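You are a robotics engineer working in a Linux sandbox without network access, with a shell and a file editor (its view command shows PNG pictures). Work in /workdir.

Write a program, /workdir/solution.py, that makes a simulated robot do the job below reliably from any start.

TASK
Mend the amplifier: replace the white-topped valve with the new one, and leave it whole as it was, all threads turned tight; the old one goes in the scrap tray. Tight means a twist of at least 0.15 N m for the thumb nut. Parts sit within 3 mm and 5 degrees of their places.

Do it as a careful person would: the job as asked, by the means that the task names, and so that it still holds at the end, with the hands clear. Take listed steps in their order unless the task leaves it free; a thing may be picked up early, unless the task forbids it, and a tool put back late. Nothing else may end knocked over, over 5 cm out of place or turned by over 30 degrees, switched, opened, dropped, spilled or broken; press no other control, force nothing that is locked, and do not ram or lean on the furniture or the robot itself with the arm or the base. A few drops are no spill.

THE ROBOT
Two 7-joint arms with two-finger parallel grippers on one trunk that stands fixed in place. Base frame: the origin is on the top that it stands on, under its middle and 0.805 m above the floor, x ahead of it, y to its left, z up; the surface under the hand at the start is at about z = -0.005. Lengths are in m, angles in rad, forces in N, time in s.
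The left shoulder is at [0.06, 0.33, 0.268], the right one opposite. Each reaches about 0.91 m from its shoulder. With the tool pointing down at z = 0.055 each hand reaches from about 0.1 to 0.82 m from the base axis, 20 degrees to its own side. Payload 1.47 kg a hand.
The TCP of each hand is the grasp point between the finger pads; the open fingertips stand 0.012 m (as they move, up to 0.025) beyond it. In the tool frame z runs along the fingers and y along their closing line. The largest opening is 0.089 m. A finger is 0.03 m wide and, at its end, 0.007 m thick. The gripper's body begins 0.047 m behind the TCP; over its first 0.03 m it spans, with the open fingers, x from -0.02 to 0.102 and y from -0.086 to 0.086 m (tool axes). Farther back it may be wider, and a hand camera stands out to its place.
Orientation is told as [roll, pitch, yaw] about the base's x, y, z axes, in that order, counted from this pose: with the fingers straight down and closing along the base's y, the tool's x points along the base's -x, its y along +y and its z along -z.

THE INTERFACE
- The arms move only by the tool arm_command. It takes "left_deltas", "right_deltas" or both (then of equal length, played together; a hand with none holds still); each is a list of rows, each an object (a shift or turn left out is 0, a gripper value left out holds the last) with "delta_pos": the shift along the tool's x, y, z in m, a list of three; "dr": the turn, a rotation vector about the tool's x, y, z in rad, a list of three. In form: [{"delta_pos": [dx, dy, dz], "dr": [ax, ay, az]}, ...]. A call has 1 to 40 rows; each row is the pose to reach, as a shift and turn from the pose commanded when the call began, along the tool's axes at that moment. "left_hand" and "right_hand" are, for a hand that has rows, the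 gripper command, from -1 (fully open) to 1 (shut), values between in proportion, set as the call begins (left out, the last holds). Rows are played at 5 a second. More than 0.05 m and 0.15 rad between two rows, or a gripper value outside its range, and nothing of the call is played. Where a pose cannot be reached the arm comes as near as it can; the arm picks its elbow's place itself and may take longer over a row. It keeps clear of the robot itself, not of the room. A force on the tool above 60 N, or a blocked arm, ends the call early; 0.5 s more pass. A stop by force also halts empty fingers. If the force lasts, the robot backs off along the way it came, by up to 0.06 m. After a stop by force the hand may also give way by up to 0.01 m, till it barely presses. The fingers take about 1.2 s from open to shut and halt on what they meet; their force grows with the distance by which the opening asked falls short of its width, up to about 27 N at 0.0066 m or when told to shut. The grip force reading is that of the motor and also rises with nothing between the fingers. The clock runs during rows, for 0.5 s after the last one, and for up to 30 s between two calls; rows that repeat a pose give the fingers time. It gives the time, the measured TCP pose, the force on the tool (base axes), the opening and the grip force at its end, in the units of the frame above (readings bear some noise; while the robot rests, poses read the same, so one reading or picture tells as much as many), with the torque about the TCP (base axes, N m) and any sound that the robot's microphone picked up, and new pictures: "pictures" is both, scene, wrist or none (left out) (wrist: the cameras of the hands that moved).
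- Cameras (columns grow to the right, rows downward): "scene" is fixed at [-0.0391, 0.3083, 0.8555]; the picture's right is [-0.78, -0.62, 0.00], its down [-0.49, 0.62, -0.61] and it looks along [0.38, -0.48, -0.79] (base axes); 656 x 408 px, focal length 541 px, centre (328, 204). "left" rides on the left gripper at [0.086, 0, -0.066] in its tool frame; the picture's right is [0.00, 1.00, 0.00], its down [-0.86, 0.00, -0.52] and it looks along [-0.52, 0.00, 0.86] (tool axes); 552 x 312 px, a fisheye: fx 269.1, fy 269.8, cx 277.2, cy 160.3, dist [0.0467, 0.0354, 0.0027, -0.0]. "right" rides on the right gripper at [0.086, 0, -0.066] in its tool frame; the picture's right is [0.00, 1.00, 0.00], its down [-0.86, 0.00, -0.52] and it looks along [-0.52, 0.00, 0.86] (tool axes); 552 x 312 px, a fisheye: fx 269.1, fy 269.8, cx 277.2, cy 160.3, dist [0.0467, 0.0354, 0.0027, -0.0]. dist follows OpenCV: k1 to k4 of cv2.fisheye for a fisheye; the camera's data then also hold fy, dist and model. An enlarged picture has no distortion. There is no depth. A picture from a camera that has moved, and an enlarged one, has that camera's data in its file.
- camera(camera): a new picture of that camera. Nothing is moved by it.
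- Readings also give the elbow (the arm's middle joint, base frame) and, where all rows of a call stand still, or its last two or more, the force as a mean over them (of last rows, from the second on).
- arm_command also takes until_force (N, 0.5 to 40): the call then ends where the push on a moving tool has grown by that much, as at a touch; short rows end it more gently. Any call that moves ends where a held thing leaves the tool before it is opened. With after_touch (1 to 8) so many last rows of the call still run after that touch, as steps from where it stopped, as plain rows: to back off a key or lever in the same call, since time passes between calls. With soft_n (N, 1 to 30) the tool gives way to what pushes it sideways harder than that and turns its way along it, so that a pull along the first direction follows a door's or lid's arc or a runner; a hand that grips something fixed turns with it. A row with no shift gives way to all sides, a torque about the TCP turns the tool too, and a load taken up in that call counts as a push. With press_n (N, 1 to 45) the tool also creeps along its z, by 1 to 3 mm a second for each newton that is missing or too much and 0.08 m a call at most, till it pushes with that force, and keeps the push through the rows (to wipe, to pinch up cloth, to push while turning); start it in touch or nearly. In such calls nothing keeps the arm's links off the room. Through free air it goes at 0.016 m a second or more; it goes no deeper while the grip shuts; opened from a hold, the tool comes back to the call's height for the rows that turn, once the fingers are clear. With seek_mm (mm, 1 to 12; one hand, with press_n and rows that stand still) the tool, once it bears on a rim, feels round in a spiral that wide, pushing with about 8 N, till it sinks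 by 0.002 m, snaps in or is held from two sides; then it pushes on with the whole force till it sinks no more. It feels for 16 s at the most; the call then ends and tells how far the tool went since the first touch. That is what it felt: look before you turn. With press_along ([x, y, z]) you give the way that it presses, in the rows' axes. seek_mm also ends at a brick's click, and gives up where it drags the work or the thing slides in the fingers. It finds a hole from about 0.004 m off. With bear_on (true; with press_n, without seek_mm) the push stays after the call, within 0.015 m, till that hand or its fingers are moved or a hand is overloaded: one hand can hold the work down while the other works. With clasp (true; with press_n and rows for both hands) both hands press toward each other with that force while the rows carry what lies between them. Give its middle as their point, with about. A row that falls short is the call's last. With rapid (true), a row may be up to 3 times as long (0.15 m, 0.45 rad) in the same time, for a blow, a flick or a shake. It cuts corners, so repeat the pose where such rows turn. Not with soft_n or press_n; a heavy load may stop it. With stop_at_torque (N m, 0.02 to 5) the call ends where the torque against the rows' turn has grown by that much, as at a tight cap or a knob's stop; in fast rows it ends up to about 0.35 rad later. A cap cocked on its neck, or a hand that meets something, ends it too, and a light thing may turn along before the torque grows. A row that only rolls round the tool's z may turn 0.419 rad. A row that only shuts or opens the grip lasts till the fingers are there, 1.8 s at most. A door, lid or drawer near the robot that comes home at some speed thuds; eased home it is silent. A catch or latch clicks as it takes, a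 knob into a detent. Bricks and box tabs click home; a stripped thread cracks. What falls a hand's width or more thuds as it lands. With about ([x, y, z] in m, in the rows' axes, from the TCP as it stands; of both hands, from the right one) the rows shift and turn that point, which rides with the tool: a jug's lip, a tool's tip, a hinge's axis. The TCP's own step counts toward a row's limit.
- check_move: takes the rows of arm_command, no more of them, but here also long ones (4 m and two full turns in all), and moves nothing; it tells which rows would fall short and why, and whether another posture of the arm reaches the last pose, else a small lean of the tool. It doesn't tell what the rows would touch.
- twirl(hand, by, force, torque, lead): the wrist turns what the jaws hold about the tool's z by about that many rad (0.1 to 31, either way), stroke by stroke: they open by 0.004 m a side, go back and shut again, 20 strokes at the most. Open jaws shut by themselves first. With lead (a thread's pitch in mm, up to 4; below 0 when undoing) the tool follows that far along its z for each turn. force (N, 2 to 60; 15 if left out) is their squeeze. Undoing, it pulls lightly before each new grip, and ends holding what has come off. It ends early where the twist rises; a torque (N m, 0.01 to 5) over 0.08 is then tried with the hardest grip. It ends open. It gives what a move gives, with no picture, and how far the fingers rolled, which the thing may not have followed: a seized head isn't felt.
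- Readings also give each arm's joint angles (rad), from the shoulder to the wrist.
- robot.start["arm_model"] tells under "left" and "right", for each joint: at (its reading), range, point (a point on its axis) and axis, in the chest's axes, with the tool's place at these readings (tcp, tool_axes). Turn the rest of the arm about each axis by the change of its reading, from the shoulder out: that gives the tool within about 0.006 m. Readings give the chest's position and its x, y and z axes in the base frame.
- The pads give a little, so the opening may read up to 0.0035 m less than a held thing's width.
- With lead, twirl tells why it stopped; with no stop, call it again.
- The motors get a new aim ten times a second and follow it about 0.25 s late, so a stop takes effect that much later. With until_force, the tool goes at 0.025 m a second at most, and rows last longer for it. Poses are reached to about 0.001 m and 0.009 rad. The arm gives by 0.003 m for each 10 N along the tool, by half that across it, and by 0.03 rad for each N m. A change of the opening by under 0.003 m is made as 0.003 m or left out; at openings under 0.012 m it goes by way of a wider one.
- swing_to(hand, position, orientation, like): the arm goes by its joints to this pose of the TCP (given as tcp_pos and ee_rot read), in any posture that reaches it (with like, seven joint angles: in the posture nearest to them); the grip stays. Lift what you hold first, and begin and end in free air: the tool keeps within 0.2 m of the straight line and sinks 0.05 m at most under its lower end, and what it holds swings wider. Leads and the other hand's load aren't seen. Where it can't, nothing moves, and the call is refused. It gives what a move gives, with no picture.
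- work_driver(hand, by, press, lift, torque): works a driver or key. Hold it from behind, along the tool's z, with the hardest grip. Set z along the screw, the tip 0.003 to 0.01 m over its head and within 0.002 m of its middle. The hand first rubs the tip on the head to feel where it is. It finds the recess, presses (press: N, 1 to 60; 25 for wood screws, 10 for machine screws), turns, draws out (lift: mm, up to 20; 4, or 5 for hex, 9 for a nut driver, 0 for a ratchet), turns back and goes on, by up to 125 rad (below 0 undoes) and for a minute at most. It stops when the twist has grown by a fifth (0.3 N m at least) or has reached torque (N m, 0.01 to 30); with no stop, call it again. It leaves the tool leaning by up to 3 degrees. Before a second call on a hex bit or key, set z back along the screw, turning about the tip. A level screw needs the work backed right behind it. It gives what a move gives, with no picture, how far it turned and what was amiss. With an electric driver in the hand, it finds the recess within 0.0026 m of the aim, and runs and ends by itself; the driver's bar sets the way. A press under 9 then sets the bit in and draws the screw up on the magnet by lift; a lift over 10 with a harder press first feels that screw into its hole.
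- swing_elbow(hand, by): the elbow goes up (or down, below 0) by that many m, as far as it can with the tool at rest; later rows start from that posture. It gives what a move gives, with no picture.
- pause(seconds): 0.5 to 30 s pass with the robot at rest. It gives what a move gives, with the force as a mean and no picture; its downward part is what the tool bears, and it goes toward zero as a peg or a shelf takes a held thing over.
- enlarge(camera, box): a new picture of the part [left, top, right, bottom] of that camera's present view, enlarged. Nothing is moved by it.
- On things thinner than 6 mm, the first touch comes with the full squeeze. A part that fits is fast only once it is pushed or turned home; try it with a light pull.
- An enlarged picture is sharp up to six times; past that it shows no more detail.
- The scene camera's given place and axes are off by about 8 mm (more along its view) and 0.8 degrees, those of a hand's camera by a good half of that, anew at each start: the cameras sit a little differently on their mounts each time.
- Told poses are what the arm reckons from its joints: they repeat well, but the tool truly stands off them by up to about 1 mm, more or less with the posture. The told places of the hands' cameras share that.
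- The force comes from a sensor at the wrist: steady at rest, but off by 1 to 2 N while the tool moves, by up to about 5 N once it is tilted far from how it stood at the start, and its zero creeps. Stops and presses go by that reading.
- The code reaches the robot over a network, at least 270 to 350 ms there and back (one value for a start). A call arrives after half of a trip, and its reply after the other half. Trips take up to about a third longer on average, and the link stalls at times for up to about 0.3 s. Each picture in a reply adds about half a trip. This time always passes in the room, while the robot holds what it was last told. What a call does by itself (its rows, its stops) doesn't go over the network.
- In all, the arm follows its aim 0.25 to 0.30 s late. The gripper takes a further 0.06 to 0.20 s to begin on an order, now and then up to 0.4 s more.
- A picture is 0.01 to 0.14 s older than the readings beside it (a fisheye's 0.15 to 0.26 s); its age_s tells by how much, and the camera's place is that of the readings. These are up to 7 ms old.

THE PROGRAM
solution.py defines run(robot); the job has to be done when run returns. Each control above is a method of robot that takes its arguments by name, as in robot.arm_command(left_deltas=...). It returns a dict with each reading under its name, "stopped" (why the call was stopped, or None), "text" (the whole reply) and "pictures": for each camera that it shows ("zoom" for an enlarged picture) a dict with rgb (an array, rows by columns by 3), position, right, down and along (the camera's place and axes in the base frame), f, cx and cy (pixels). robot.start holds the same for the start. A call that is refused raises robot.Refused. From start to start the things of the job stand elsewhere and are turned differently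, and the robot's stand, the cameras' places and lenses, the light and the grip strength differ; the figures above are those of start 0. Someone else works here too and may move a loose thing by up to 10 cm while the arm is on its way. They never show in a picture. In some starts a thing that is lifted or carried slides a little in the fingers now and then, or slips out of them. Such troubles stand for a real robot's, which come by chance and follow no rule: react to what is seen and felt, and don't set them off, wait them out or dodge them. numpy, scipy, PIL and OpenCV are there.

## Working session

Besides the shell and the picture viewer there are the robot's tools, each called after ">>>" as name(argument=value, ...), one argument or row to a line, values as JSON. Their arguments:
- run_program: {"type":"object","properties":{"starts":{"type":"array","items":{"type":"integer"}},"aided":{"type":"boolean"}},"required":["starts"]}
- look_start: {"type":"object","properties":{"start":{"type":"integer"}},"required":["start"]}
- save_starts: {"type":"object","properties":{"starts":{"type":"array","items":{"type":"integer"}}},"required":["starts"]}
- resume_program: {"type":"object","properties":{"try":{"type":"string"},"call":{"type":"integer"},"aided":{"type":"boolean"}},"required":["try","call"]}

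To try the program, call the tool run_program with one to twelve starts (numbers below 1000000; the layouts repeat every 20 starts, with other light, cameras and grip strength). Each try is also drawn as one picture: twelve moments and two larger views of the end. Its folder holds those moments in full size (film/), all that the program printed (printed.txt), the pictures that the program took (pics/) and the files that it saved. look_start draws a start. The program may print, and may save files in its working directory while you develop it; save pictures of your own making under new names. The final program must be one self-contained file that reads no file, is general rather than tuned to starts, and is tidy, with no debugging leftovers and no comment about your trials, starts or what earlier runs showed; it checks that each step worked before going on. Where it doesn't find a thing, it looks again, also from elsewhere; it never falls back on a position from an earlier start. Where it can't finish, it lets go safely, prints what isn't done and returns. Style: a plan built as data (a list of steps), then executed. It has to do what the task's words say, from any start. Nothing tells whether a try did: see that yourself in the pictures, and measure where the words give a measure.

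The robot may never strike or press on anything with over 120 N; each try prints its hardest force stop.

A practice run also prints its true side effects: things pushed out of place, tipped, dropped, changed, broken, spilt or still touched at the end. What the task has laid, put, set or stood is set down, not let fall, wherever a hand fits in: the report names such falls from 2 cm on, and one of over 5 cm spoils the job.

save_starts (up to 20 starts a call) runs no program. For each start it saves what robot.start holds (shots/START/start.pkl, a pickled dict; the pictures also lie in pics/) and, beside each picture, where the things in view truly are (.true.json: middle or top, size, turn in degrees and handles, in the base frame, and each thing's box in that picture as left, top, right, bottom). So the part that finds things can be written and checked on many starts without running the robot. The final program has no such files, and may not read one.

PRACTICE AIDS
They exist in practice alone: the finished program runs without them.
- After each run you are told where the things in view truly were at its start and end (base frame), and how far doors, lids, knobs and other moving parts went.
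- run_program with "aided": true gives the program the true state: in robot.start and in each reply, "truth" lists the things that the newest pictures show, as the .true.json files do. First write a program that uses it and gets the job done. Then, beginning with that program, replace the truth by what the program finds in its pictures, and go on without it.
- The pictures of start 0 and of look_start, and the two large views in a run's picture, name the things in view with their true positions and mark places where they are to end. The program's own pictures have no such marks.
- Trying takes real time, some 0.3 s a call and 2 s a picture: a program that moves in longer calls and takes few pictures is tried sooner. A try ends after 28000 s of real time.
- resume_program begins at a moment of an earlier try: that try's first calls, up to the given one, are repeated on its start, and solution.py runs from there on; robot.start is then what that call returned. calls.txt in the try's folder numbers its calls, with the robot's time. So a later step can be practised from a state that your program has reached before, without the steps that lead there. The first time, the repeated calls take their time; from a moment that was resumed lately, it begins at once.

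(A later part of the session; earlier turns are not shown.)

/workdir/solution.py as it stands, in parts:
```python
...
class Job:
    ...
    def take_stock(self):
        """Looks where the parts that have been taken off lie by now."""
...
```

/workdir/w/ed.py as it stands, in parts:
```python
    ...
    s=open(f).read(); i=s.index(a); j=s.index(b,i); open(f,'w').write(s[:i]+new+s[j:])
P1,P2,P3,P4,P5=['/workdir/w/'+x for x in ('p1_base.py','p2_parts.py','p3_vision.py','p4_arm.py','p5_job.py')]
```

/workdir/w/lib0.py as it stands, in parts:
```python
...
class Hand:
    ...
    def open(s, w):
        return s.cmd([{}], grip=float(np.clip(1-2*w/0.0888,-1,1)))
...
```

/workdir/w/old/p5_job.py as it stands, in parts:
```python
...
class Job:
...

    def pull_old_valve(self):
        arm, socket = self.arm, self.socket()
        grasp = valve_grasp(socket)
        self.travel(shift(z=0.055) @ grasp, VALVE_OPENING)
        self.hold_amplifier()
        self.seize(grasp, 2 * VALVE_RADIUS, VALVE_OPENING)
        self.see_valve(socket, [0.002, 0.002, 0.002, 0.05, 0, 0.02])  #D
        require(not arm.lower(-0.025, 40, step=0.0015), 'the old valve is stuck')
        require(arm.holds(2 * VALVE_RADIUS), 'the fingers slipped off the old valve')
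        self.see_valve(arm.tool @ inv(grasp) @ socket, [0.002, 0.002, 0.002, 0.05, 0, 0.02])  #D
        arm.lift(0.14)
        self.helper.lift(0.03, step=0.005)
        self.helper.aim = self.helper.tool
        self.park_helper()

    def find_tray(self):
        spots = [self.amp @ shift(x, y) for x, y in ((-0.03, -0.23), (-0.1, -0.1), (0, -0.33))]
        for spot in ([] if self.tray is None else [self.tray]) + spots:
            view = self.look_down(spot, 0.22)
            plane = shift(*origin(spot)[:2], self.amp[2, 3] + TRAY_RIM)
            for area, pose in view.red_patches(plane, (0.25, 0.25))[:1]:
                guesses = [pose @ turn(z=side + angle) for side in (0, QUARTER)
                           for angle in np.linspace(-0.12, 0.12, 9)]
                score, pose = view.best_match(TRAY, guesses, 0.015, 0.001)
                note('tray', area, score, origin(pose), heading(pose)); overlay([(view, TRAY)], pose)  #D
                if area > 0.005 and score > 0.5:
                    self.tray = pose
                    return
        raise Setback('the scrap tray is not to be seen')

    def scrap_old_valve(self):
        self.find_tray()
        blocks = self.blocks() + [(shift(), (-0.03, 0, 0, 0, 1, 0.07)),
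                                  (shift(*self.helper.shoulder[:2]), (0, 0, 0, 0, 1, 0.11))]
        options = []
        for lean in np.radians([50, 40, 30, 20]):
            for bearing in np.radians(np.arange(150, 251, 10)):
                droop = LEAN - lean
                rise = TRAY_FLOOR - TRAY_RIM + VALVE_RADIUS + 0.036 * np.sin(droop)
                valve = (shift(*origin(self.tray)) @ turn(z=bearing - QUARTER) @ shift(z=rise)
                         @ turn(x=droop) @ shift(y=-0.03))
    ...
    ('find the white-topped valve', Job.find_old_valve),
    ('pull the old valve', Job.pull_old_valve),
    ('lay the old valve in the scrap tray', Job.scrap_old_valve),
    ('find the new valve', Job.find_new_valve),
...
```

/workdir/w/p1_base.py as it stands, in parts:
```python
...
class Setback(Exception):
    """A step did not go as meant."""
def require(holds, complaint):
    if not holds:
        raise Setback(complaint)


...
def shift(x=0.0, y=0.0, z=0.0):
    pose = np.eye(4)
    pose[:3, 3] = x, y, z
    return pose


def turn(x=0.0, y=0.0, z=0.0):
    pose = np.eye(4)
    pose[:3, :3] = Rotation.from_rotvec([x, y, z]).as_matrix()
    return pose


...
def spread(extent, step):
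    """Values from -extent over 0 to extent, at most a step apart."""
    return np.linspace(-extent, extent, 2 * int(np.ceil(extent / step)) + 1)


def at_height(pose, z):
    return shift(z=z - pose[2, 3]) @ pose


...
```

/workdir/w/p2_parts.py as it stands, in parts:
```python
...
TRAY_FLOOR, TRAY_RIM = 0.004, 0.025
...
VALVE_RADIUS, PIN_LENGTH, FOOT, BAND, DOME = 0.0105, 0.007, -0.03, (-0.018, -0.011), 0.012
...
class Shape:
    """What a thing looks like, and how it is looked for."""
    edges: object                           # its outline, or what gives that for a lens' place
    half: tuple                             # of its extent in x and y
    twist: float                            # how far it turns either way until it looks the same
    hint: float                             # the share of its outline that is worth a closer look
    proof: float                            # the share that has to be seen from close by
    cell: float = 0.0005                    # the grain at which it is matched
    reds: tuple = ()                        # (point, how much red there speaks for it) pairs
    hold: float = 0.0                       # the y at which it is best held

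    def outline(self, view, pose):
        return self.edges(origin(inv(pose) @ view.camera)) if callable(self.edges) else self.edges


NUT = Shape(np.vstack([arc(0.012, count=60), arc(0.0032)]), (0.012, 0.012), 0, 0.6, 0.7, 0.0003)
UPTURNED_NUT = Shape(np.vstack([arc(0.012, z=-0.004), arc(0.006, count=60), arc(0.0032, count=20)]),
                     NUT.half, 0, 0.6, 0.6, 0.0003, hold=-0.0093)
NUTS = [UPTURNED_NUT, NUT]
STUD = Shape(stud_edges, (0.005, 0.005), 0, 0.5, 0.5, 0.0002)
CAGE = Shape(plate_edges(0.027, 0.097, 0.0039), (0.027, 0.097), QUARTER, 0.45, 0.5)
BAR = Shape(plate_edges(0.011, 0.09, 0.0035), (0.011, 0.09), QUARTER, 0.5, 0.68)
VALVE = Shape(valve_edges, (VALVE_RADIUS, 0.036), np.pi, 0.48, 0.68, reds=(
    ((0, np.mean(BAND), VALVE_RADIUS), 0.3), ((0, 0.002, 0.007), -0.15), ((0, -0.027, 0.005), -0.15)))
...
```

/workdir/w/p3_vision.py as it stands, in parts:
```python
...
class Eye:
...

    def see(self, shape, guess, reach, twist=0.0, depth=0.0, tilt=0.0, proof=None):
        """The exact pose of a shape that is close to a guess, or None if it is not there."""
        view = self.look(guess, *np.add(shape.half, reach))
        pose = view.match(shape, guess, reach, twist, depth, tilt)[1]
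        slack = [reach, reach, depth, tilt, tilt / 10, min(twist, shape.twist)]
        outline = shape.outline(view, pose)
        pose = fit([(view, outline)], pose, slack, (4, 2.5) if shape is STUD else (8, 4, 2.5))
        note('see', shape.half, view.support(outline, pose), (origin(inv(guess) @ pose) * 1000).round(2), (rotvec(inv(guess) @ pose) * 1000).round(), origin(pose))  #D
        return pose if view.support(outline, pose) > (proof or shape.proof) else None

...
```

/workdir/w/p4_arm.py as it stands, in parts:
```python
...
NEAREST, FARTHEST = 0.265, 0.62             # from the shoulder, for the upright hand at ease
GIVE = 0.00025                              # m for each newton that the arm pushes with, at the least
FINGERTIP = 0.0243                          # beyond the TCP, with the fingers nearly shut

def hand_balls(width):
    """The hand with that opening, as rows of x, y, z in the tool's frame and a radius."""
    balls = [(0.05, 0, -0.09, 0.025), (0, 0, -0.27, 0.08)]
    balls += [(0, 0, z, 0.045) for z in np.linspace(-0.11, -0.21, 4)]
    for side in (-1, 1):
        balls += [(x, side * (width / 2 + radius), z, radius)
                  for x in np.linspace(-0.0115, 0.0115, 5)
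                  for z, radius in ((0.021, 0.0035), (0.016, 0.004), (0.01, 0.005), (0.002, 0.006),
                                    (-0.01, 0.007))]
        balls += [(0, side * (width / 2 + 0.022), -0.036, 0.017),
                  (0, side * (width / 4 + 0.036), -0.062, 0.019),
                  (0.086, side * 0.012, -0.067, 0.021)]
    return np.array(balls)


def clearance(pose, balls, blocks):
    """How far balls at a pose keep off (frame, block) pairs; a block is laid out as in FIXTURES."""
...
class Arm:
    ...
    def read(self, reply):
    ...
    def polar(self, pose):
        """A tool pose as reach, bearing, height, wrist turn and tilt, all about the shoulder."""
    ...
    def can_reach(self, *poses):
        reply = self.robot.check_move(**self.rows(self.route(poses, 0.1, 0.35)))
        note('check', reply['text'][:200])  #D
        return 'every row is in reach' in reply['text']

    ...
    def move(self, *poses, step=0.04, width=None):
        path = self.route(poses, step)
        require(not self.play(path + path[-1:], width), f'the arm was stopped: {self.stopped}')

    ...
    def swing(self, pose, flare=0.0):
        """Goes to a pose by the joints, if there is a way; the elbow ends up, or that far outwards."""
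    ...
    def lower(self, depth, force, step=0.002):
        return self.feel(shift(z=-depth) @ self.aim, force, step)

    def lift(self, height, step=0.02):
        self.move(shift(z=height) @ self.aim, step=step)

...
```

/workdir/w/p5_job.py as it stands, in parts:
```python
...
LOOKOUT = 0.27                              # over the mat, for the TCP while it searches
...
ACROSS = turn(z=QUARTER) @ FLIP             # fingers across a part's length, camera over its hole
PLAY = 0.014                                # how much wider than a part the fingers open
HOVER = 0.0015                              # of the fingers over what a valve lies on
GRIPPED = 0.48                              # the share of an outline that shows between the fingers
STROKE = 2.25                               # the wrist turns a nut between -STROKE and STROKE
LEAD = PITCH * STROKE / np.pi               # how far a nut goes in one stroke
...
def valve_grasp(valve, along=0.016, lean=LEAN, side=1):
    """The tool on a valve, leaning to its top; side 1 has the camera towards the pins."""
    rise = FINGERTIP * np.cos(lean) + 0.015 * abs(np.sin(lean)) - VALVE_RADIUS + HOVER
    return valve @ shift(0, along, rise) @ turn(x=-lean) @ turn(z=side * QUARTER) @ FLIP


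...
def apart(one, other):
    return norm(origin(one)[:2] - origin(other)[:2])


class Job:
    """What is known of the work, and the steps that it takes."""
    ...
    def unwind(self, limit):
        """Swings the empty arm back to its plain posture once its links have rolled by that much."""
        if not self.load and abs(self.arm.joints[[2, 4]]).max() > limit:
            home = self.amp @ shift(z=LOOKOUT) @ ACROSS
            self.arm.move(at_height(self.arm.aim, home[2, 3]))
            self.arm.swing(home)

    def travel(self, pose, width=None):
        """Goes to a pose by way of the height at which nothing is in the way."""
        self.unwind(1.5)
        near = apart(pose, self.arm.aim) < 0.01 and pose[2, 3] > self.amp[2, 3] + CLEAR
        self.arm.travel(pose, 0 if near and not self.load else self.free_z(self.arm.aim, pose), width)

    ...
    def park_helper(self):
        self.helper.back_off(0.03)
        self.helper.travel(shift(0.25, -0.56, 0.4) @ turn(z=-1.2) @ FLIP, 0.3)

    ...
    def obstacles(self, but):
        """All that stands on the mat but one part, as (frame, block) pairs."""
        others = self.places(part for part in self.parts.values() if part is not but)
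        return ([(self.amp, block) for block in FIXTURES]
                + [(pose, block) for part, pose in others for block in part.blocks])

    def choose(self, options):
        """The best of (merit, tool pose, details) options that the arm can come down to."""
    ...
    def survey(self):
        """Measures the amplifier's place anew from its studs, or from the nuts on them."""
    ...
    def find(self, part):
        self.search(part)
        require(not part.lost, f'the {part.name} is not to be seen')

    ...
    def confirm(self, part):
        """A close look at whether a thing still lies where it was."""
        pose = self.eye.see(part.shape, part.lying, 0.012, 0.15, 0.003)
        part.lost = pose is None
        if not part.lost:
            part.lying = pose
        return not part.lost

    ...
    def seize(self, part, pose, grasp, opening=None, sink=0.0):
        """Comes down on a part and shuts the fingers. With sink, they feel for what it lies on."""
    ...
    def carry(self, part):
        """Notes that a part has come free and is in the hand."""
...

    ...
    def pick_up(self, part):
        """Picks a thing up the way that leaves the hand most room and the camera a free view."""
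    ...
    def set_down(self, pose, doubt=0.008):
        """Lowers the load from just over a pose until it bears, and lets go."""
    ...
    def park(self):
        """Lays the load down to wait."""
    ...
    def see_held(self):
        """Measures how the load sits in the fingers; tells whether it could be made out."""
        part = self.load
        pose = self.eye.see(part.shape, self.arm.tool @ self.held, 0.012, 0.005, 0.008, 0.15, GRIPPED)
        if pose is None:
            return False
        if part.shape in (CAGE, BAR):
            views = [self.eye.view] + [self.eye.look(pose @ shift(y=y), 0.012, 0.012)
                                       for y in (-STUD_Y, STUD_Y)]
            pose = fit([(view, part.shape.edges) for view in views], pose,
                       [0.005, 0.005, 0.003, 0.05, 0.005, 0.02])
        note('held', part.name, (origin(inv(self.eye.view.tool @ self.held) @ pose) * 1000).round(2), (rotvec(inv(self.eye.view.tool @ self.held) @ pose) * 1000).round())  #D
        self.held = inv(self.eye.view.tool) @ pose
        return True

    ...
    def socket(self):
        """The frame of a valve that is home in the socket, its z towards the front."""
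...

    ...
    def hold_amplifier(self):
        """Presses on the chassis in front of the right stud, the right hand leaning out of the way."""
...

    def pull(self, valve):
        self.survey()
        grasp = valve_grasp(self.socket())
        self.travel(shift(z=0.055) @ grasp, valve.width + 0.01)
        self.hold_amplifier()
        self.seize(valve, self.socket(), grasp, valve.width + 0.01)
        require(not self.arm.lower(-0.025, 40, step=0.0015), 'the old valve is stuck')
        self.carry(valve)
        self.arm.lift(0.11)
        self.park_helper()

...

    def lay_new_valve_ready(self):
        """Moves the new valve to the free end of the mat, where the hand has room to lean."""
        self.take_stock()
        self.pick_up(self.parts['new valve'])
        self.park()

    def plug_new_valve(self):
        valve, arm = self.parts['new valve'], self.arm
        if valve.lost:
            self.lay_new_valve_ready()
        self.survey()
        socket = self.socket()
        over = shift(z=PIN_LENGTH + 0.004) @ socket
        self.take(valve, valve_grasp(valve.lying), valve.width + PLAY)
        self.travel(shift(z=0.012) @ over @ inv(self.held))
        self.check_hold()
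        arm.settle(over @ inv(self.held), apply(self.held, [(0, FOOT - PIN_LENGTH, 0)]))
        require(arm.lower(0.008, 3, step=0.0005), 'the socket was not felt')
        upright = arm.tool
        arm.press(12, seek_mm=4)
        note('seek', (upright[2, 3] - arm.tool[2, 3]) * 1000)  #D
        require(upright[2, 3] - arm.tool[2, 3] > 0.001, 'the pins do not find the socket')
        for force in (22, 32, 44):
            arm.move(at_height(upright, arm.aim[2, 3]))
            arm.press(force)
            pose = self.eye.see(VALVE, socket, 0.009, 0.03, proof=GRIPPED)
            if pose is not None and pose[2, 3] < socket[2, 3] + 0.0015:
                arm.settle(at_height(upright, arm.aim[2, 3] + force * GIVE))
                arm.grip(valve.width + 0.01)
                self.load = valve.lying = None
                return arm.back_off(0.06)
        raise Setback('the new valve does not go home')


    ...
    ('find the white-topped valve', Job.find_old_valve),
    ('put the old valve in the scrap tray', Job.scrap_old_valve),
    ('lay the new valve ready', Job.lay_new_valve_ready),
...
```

```bash
cd /workdir && mkdir -p w/bak3 && cp w/p?_*.py w/dev.py w/bak3/ && cat w/ed.py && cat > /tmp/e.py <<'E'
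import sys; sys.path.insert(0,'/workdir/w')
s=open('/workdir/w/p5_job.py').read()
def sub(a,b):
    global s
    assert s.count(a)==1,(s.count(a),a); s=s.replace(a,b)
i=s.index("    def pull(self, valve):"); j=s.index("    def lay_new_valve_ready(self):")
s=s[:i]+'''    def pull_old_valve(self):
        """Pulls the valve with a leaning hand and lays it down, to be carried on with an upright one."""
        valve = self.parts['old valve']
        if valve.lying is None:
            self.survey()
            grasp = valve_grasp(self.socket())
            self.travel(shift(z=0.055) @ grasp, valve.width + 0.01)
            self.hold_amplifier()
            self.seize(valve, self.socket(), grasp, valve.width + 0.01)
            require(not self.arm.lower(-0.025, 40, step=0.0015), 'the old valve is stuck')
            self.carry(valve)
            self.arm.lift(0.11)
            self.park()
            self.park_helper()

    def lay_in_tray(self, tray):
        """Lays the valve that is held in the tray: flat, or one end first if the reach is long."""
        hand = hand_balls(self.load.width + PLAY)
        for _ in range(3):
            if tray.lost:
                self.find(tray)
            options, blocks = [], self.obstacles(self.load)
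            for droop, bearing in product(spread(0.4, 0.2), spread(np.pi, 0.35)):
                rise = TRAY_FLOOR - TRAY_RIM + VALVE_RADIUS + 0.036 * abs(np.sin(droop))
                valve = tray.lying @ shift(z=rise) @ turn(z=bearing) @ turn(x=droop)
                tool = valve @ inv(self.held)
                reach, _, _, wrist = self.arm.polar(tool @ shift(z=-WRIST))[:4]
                drawback = 0.1 * abs(droop) + max(0, reach - FARTHEST) + 0.005 * abs(wrist + 0.9)
                options.append((min(clearance(tool, hand, blocks), 0.005) * 10 - drawback, tool, valve))
            tool, valve = self.choose(options)
            self.travel(shift(z=0.06) @ tool)
            if self.confirm(tray):
                return self.set_down(valve, 0.025)
        raise Setback('the scrap tray does not stay where it is seen')

    def is_scrapped(self, valve, tray):
        self.find(valve)
        return apart(valve.lying, tray.lying) < 0.045

    def scrap_old_valve(self):
        valve, tray = self.parts['old valve'], self.parts['scrap tray']
        self.find(tray)
        if not self.is_scrapped(valve, tray):
            self.pick_up(valve)
            self.lay_in_tray(tray)
            require(self.is_scrapped(valve, tray), 'the old valve is not in the tray')

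'''+s[j:]
sub("""    ('put the old valve in the scrap tray', Job""","""    ('pull the old valve', Job.pull_old_valve),
    ('put the old valve in the scrap tray', Job""")
sub("""        require(arm.lower(0.008, 3, step=0.0005), 'the socket was not felt')
""","""        arm.lower(0.007, 3, step=0.0005)
""")
sub("""        if not self.load and abs(self.arm.joints[[2, 4]]).max() > limit:
            home = self.amp @ shift(z=LOOKOUT) @ ACROSS
            self.arm.move(at_height(self.arm.aim, home[2, 3]))
            self.arm.swing(home)
""","""        home = self.amp @ shift(z=LOOKOUT) @ ACROSS
        aloft = at_height(self.arm.aim, home[2, 3])
        if not self.load and abs(self.arm.joints[[2, 4]]).max() > limit and self.arm.can_reach(aloft):
            self.arm.move(aloft)
            self.arm.swing(home)
""")
sub("""GRIPPED = 0.48                              # the share of an outline that shows between the fingers
""","")
sub("0.012, 0.005, 0.008, 0.15, GRIPPED)","0.012, 0.005, 0.008, 0.15, gripped=True)")
sub("0.03, proof=GRIPPED)","0.03, gripped=True)")
open('/workdir/w/p5_job.py','w').write(s)
s=open('/workdir/w/p3_vision.py').read()
sub("tilt=0.0, proof=None):","tilt=0.0, gripped=False):")
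sub("> (proof or shape.proof) else","> shape.proof - gripped * shape.hidden else")
open('/workdir/w/p3_vision.py','w').write(s)
s=open('/workdir/w/p2_parts.py').read()
sub("""    cell: float = 0.0005 ""","""    hidden: float = 0.0                     # how much of that the fingers may hide
    cell: float = 0.0005 """)
sub("0, 0.6, 0.7, 0.0003)","0, 0.6, 0.7, 0.2, 0.0003)")
sub("0, 0.6, 0.6, 0.0003, hold","0, 0.6, 0.6, 0.12, 0.0003, hold")
sub("0, 0.5, 0.5, 0.0002)","0, 0.5, 0.5, cell=0.0002)")
sub("QUARTER, 0.45, 0.5)","QUARTER, 0.45, 0.62, 0.12)")
sub("np.pi, 0.48, 0.68, reds","np.pi, 0.48, 0.68, 0.22, reds")
open('/workdir/w/p2_parts.py','w').write(s)
s=open('/workdir/w/p4_arm.py').read()
sub("""FINGERTIP = 0.0243 ""","""WRIST = 0.27                                # behind the TCP
FINGERTIP = 0.0243 """)
sub("(0, 0, -0.27, 0.08)","(0, 0, -WRIST, 0.08)")
open('/workdir/w/p4_arm.py','w').write(s)
E
python3 /tmp/e.py; grep -n "proof" w/p?_*.py | cut -c1-160; grep -n "take_stock()" w/p5_job.py; python3 - <<'E'
import pickle,numpy as np
s=pickle.load(open('/workdir/shots/0/start.pkl','rb')); m=s['arm_model']['left']
P=np.array(m['point']); print(P.round(3), m['tcp']); print(np.linalg.norm(np.diff(np.vstack([P,m['tcp']]),axis=0),axis=1))
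E
```

```text
def sub(f,a,b):
    s=open(f).read(); assert s.count(a)==1,(f,a,s.count(a)); open(f,'w').write(s.replace(a,b))
def between(f,a,b,new):
    s=open(f).read(); i=s.index(a); j=s.index(b,i); open(f,'w').write(s[:i]+new+s[j:])
P1,P2,P3,P4,P5=['/workdir/w/'+x for x in ('p1_base.py','p2_parts.py','p3_vision.py','p4_arm.py','p5_job.py')]
w/p2_parts.py:56:    proof: float                            # the share that has to be seen from close by
w/p3_vision.py:241:        return pose if view.support(outline, pose) > shape.proof - gripped * shape.hidden else None
484:            self.take_stock()
697:        self.take_stock()
[[ 0.06   0.33   0.   ]
 [ 0.06   0.33   0.   ]
 [-0.011  0.435  0.264]
 [ 0.028  0.408  0.286]
 [ 0.299  0.205  0.38 ]
 [ 0.299  0.205  0.38 ]
 [ 0.358  0.158  0.283]] [0.3582, 0.1577, 0.1335]
[0.         0.2930251  0.05244559 0.35122806 0.         0.12317569
 0.14980003]
```

```bash
cd /workdir && python3 - <<'E'
import sys; sys.path.insert(0,'/workdir/w')
from ed import *
sub(P5,"""        if valve.lying is None:
            self.survey()
""","""        if valve.lying is None:
            self.take_stock()
            self.survey()
""")
sub(P5,"""            self.park()
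            self.park_helper()
""","""            self.park_helper()
            self.park()
""")
E
cat w/build.py | head -50; python3 w/build.py && python3 -c "
import ast;ast.parse(open('/workdir/solution.py').read())"
```

```text
import sys,glob,pickle,base64,re,os
os.chdir('/workdir/w')
def source(): return ''.join(open(f).read() for f in sorted(glob.glob('p[0-9]_*.py')))
def dev(resume=None,stop=None,outdir='',budget=4500,drop='[]',leave=0,salt=0,share='(0,1)',skip='()'):
    return source()+f'\nRESUME = {resume!r}\nSTOP = {stop!r}\nOUTDIR = {outdir!r}\nBUDGET = {budget}\nDROP = {drop}\nLEAVE = {leave}\nSALT = {salt}\nSHARE = {share}\nSKIP = {skip}\n'+open('dev.py').read()
def state(spec):
    """run:aim-prefix[:call:lost part], comma separated"""
    import t_col; out={}
    for one in spec.split(','):
        run,at,*more=one.split(':'); r=t_col.Run(run); at=[k for k in r.states if k.startswith(at)][0]; s=r.states[at]
        if more: s['call']=int(more[0]); s['lost']=more[1]
        if 'bar_red' in s['job'] or (s['job'].get('bar_tint') is None and s.get('lost')=='bar'):
            s['job'].update(bar_tint=t_col.hue_and_purity(t_col.learned(r)[0]),bar_hole=False)
        clock=float([l.split()[1] for l in open(r.dir+'calls.txt') if l.split()[0]==str(s['call'])][0]); print('resume',run,'call',s['call'],clock)
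        out[clock]=(at,base64.b64encode(pickle.dumps(s)).decode())
    return out
if __name__=='__main__':
    a=dict(x.split('=',1) for x in sys.argv[1:])
    if 'final' in a: src=''.join(l for l in source().splitlines(True) if not l.rstrip().endswith('#D'))
    else: src=dev(state(a['run']) if 'run' in a else None,a.get('stop'),**{k:a[k] for k in ('drop','leave','salt','share','skip') if k in a})
    if 'final' in a: src=re.sub(r'\n{3,}(?=    )','\n\n',src); src=re.sub(r'\n{4,}','\n\n\n',src)
    compile(src,'solution.py','exec'); open('../solution.py','w').write(src); print(len(src.splitlines()),'lines')
1599 lines
```

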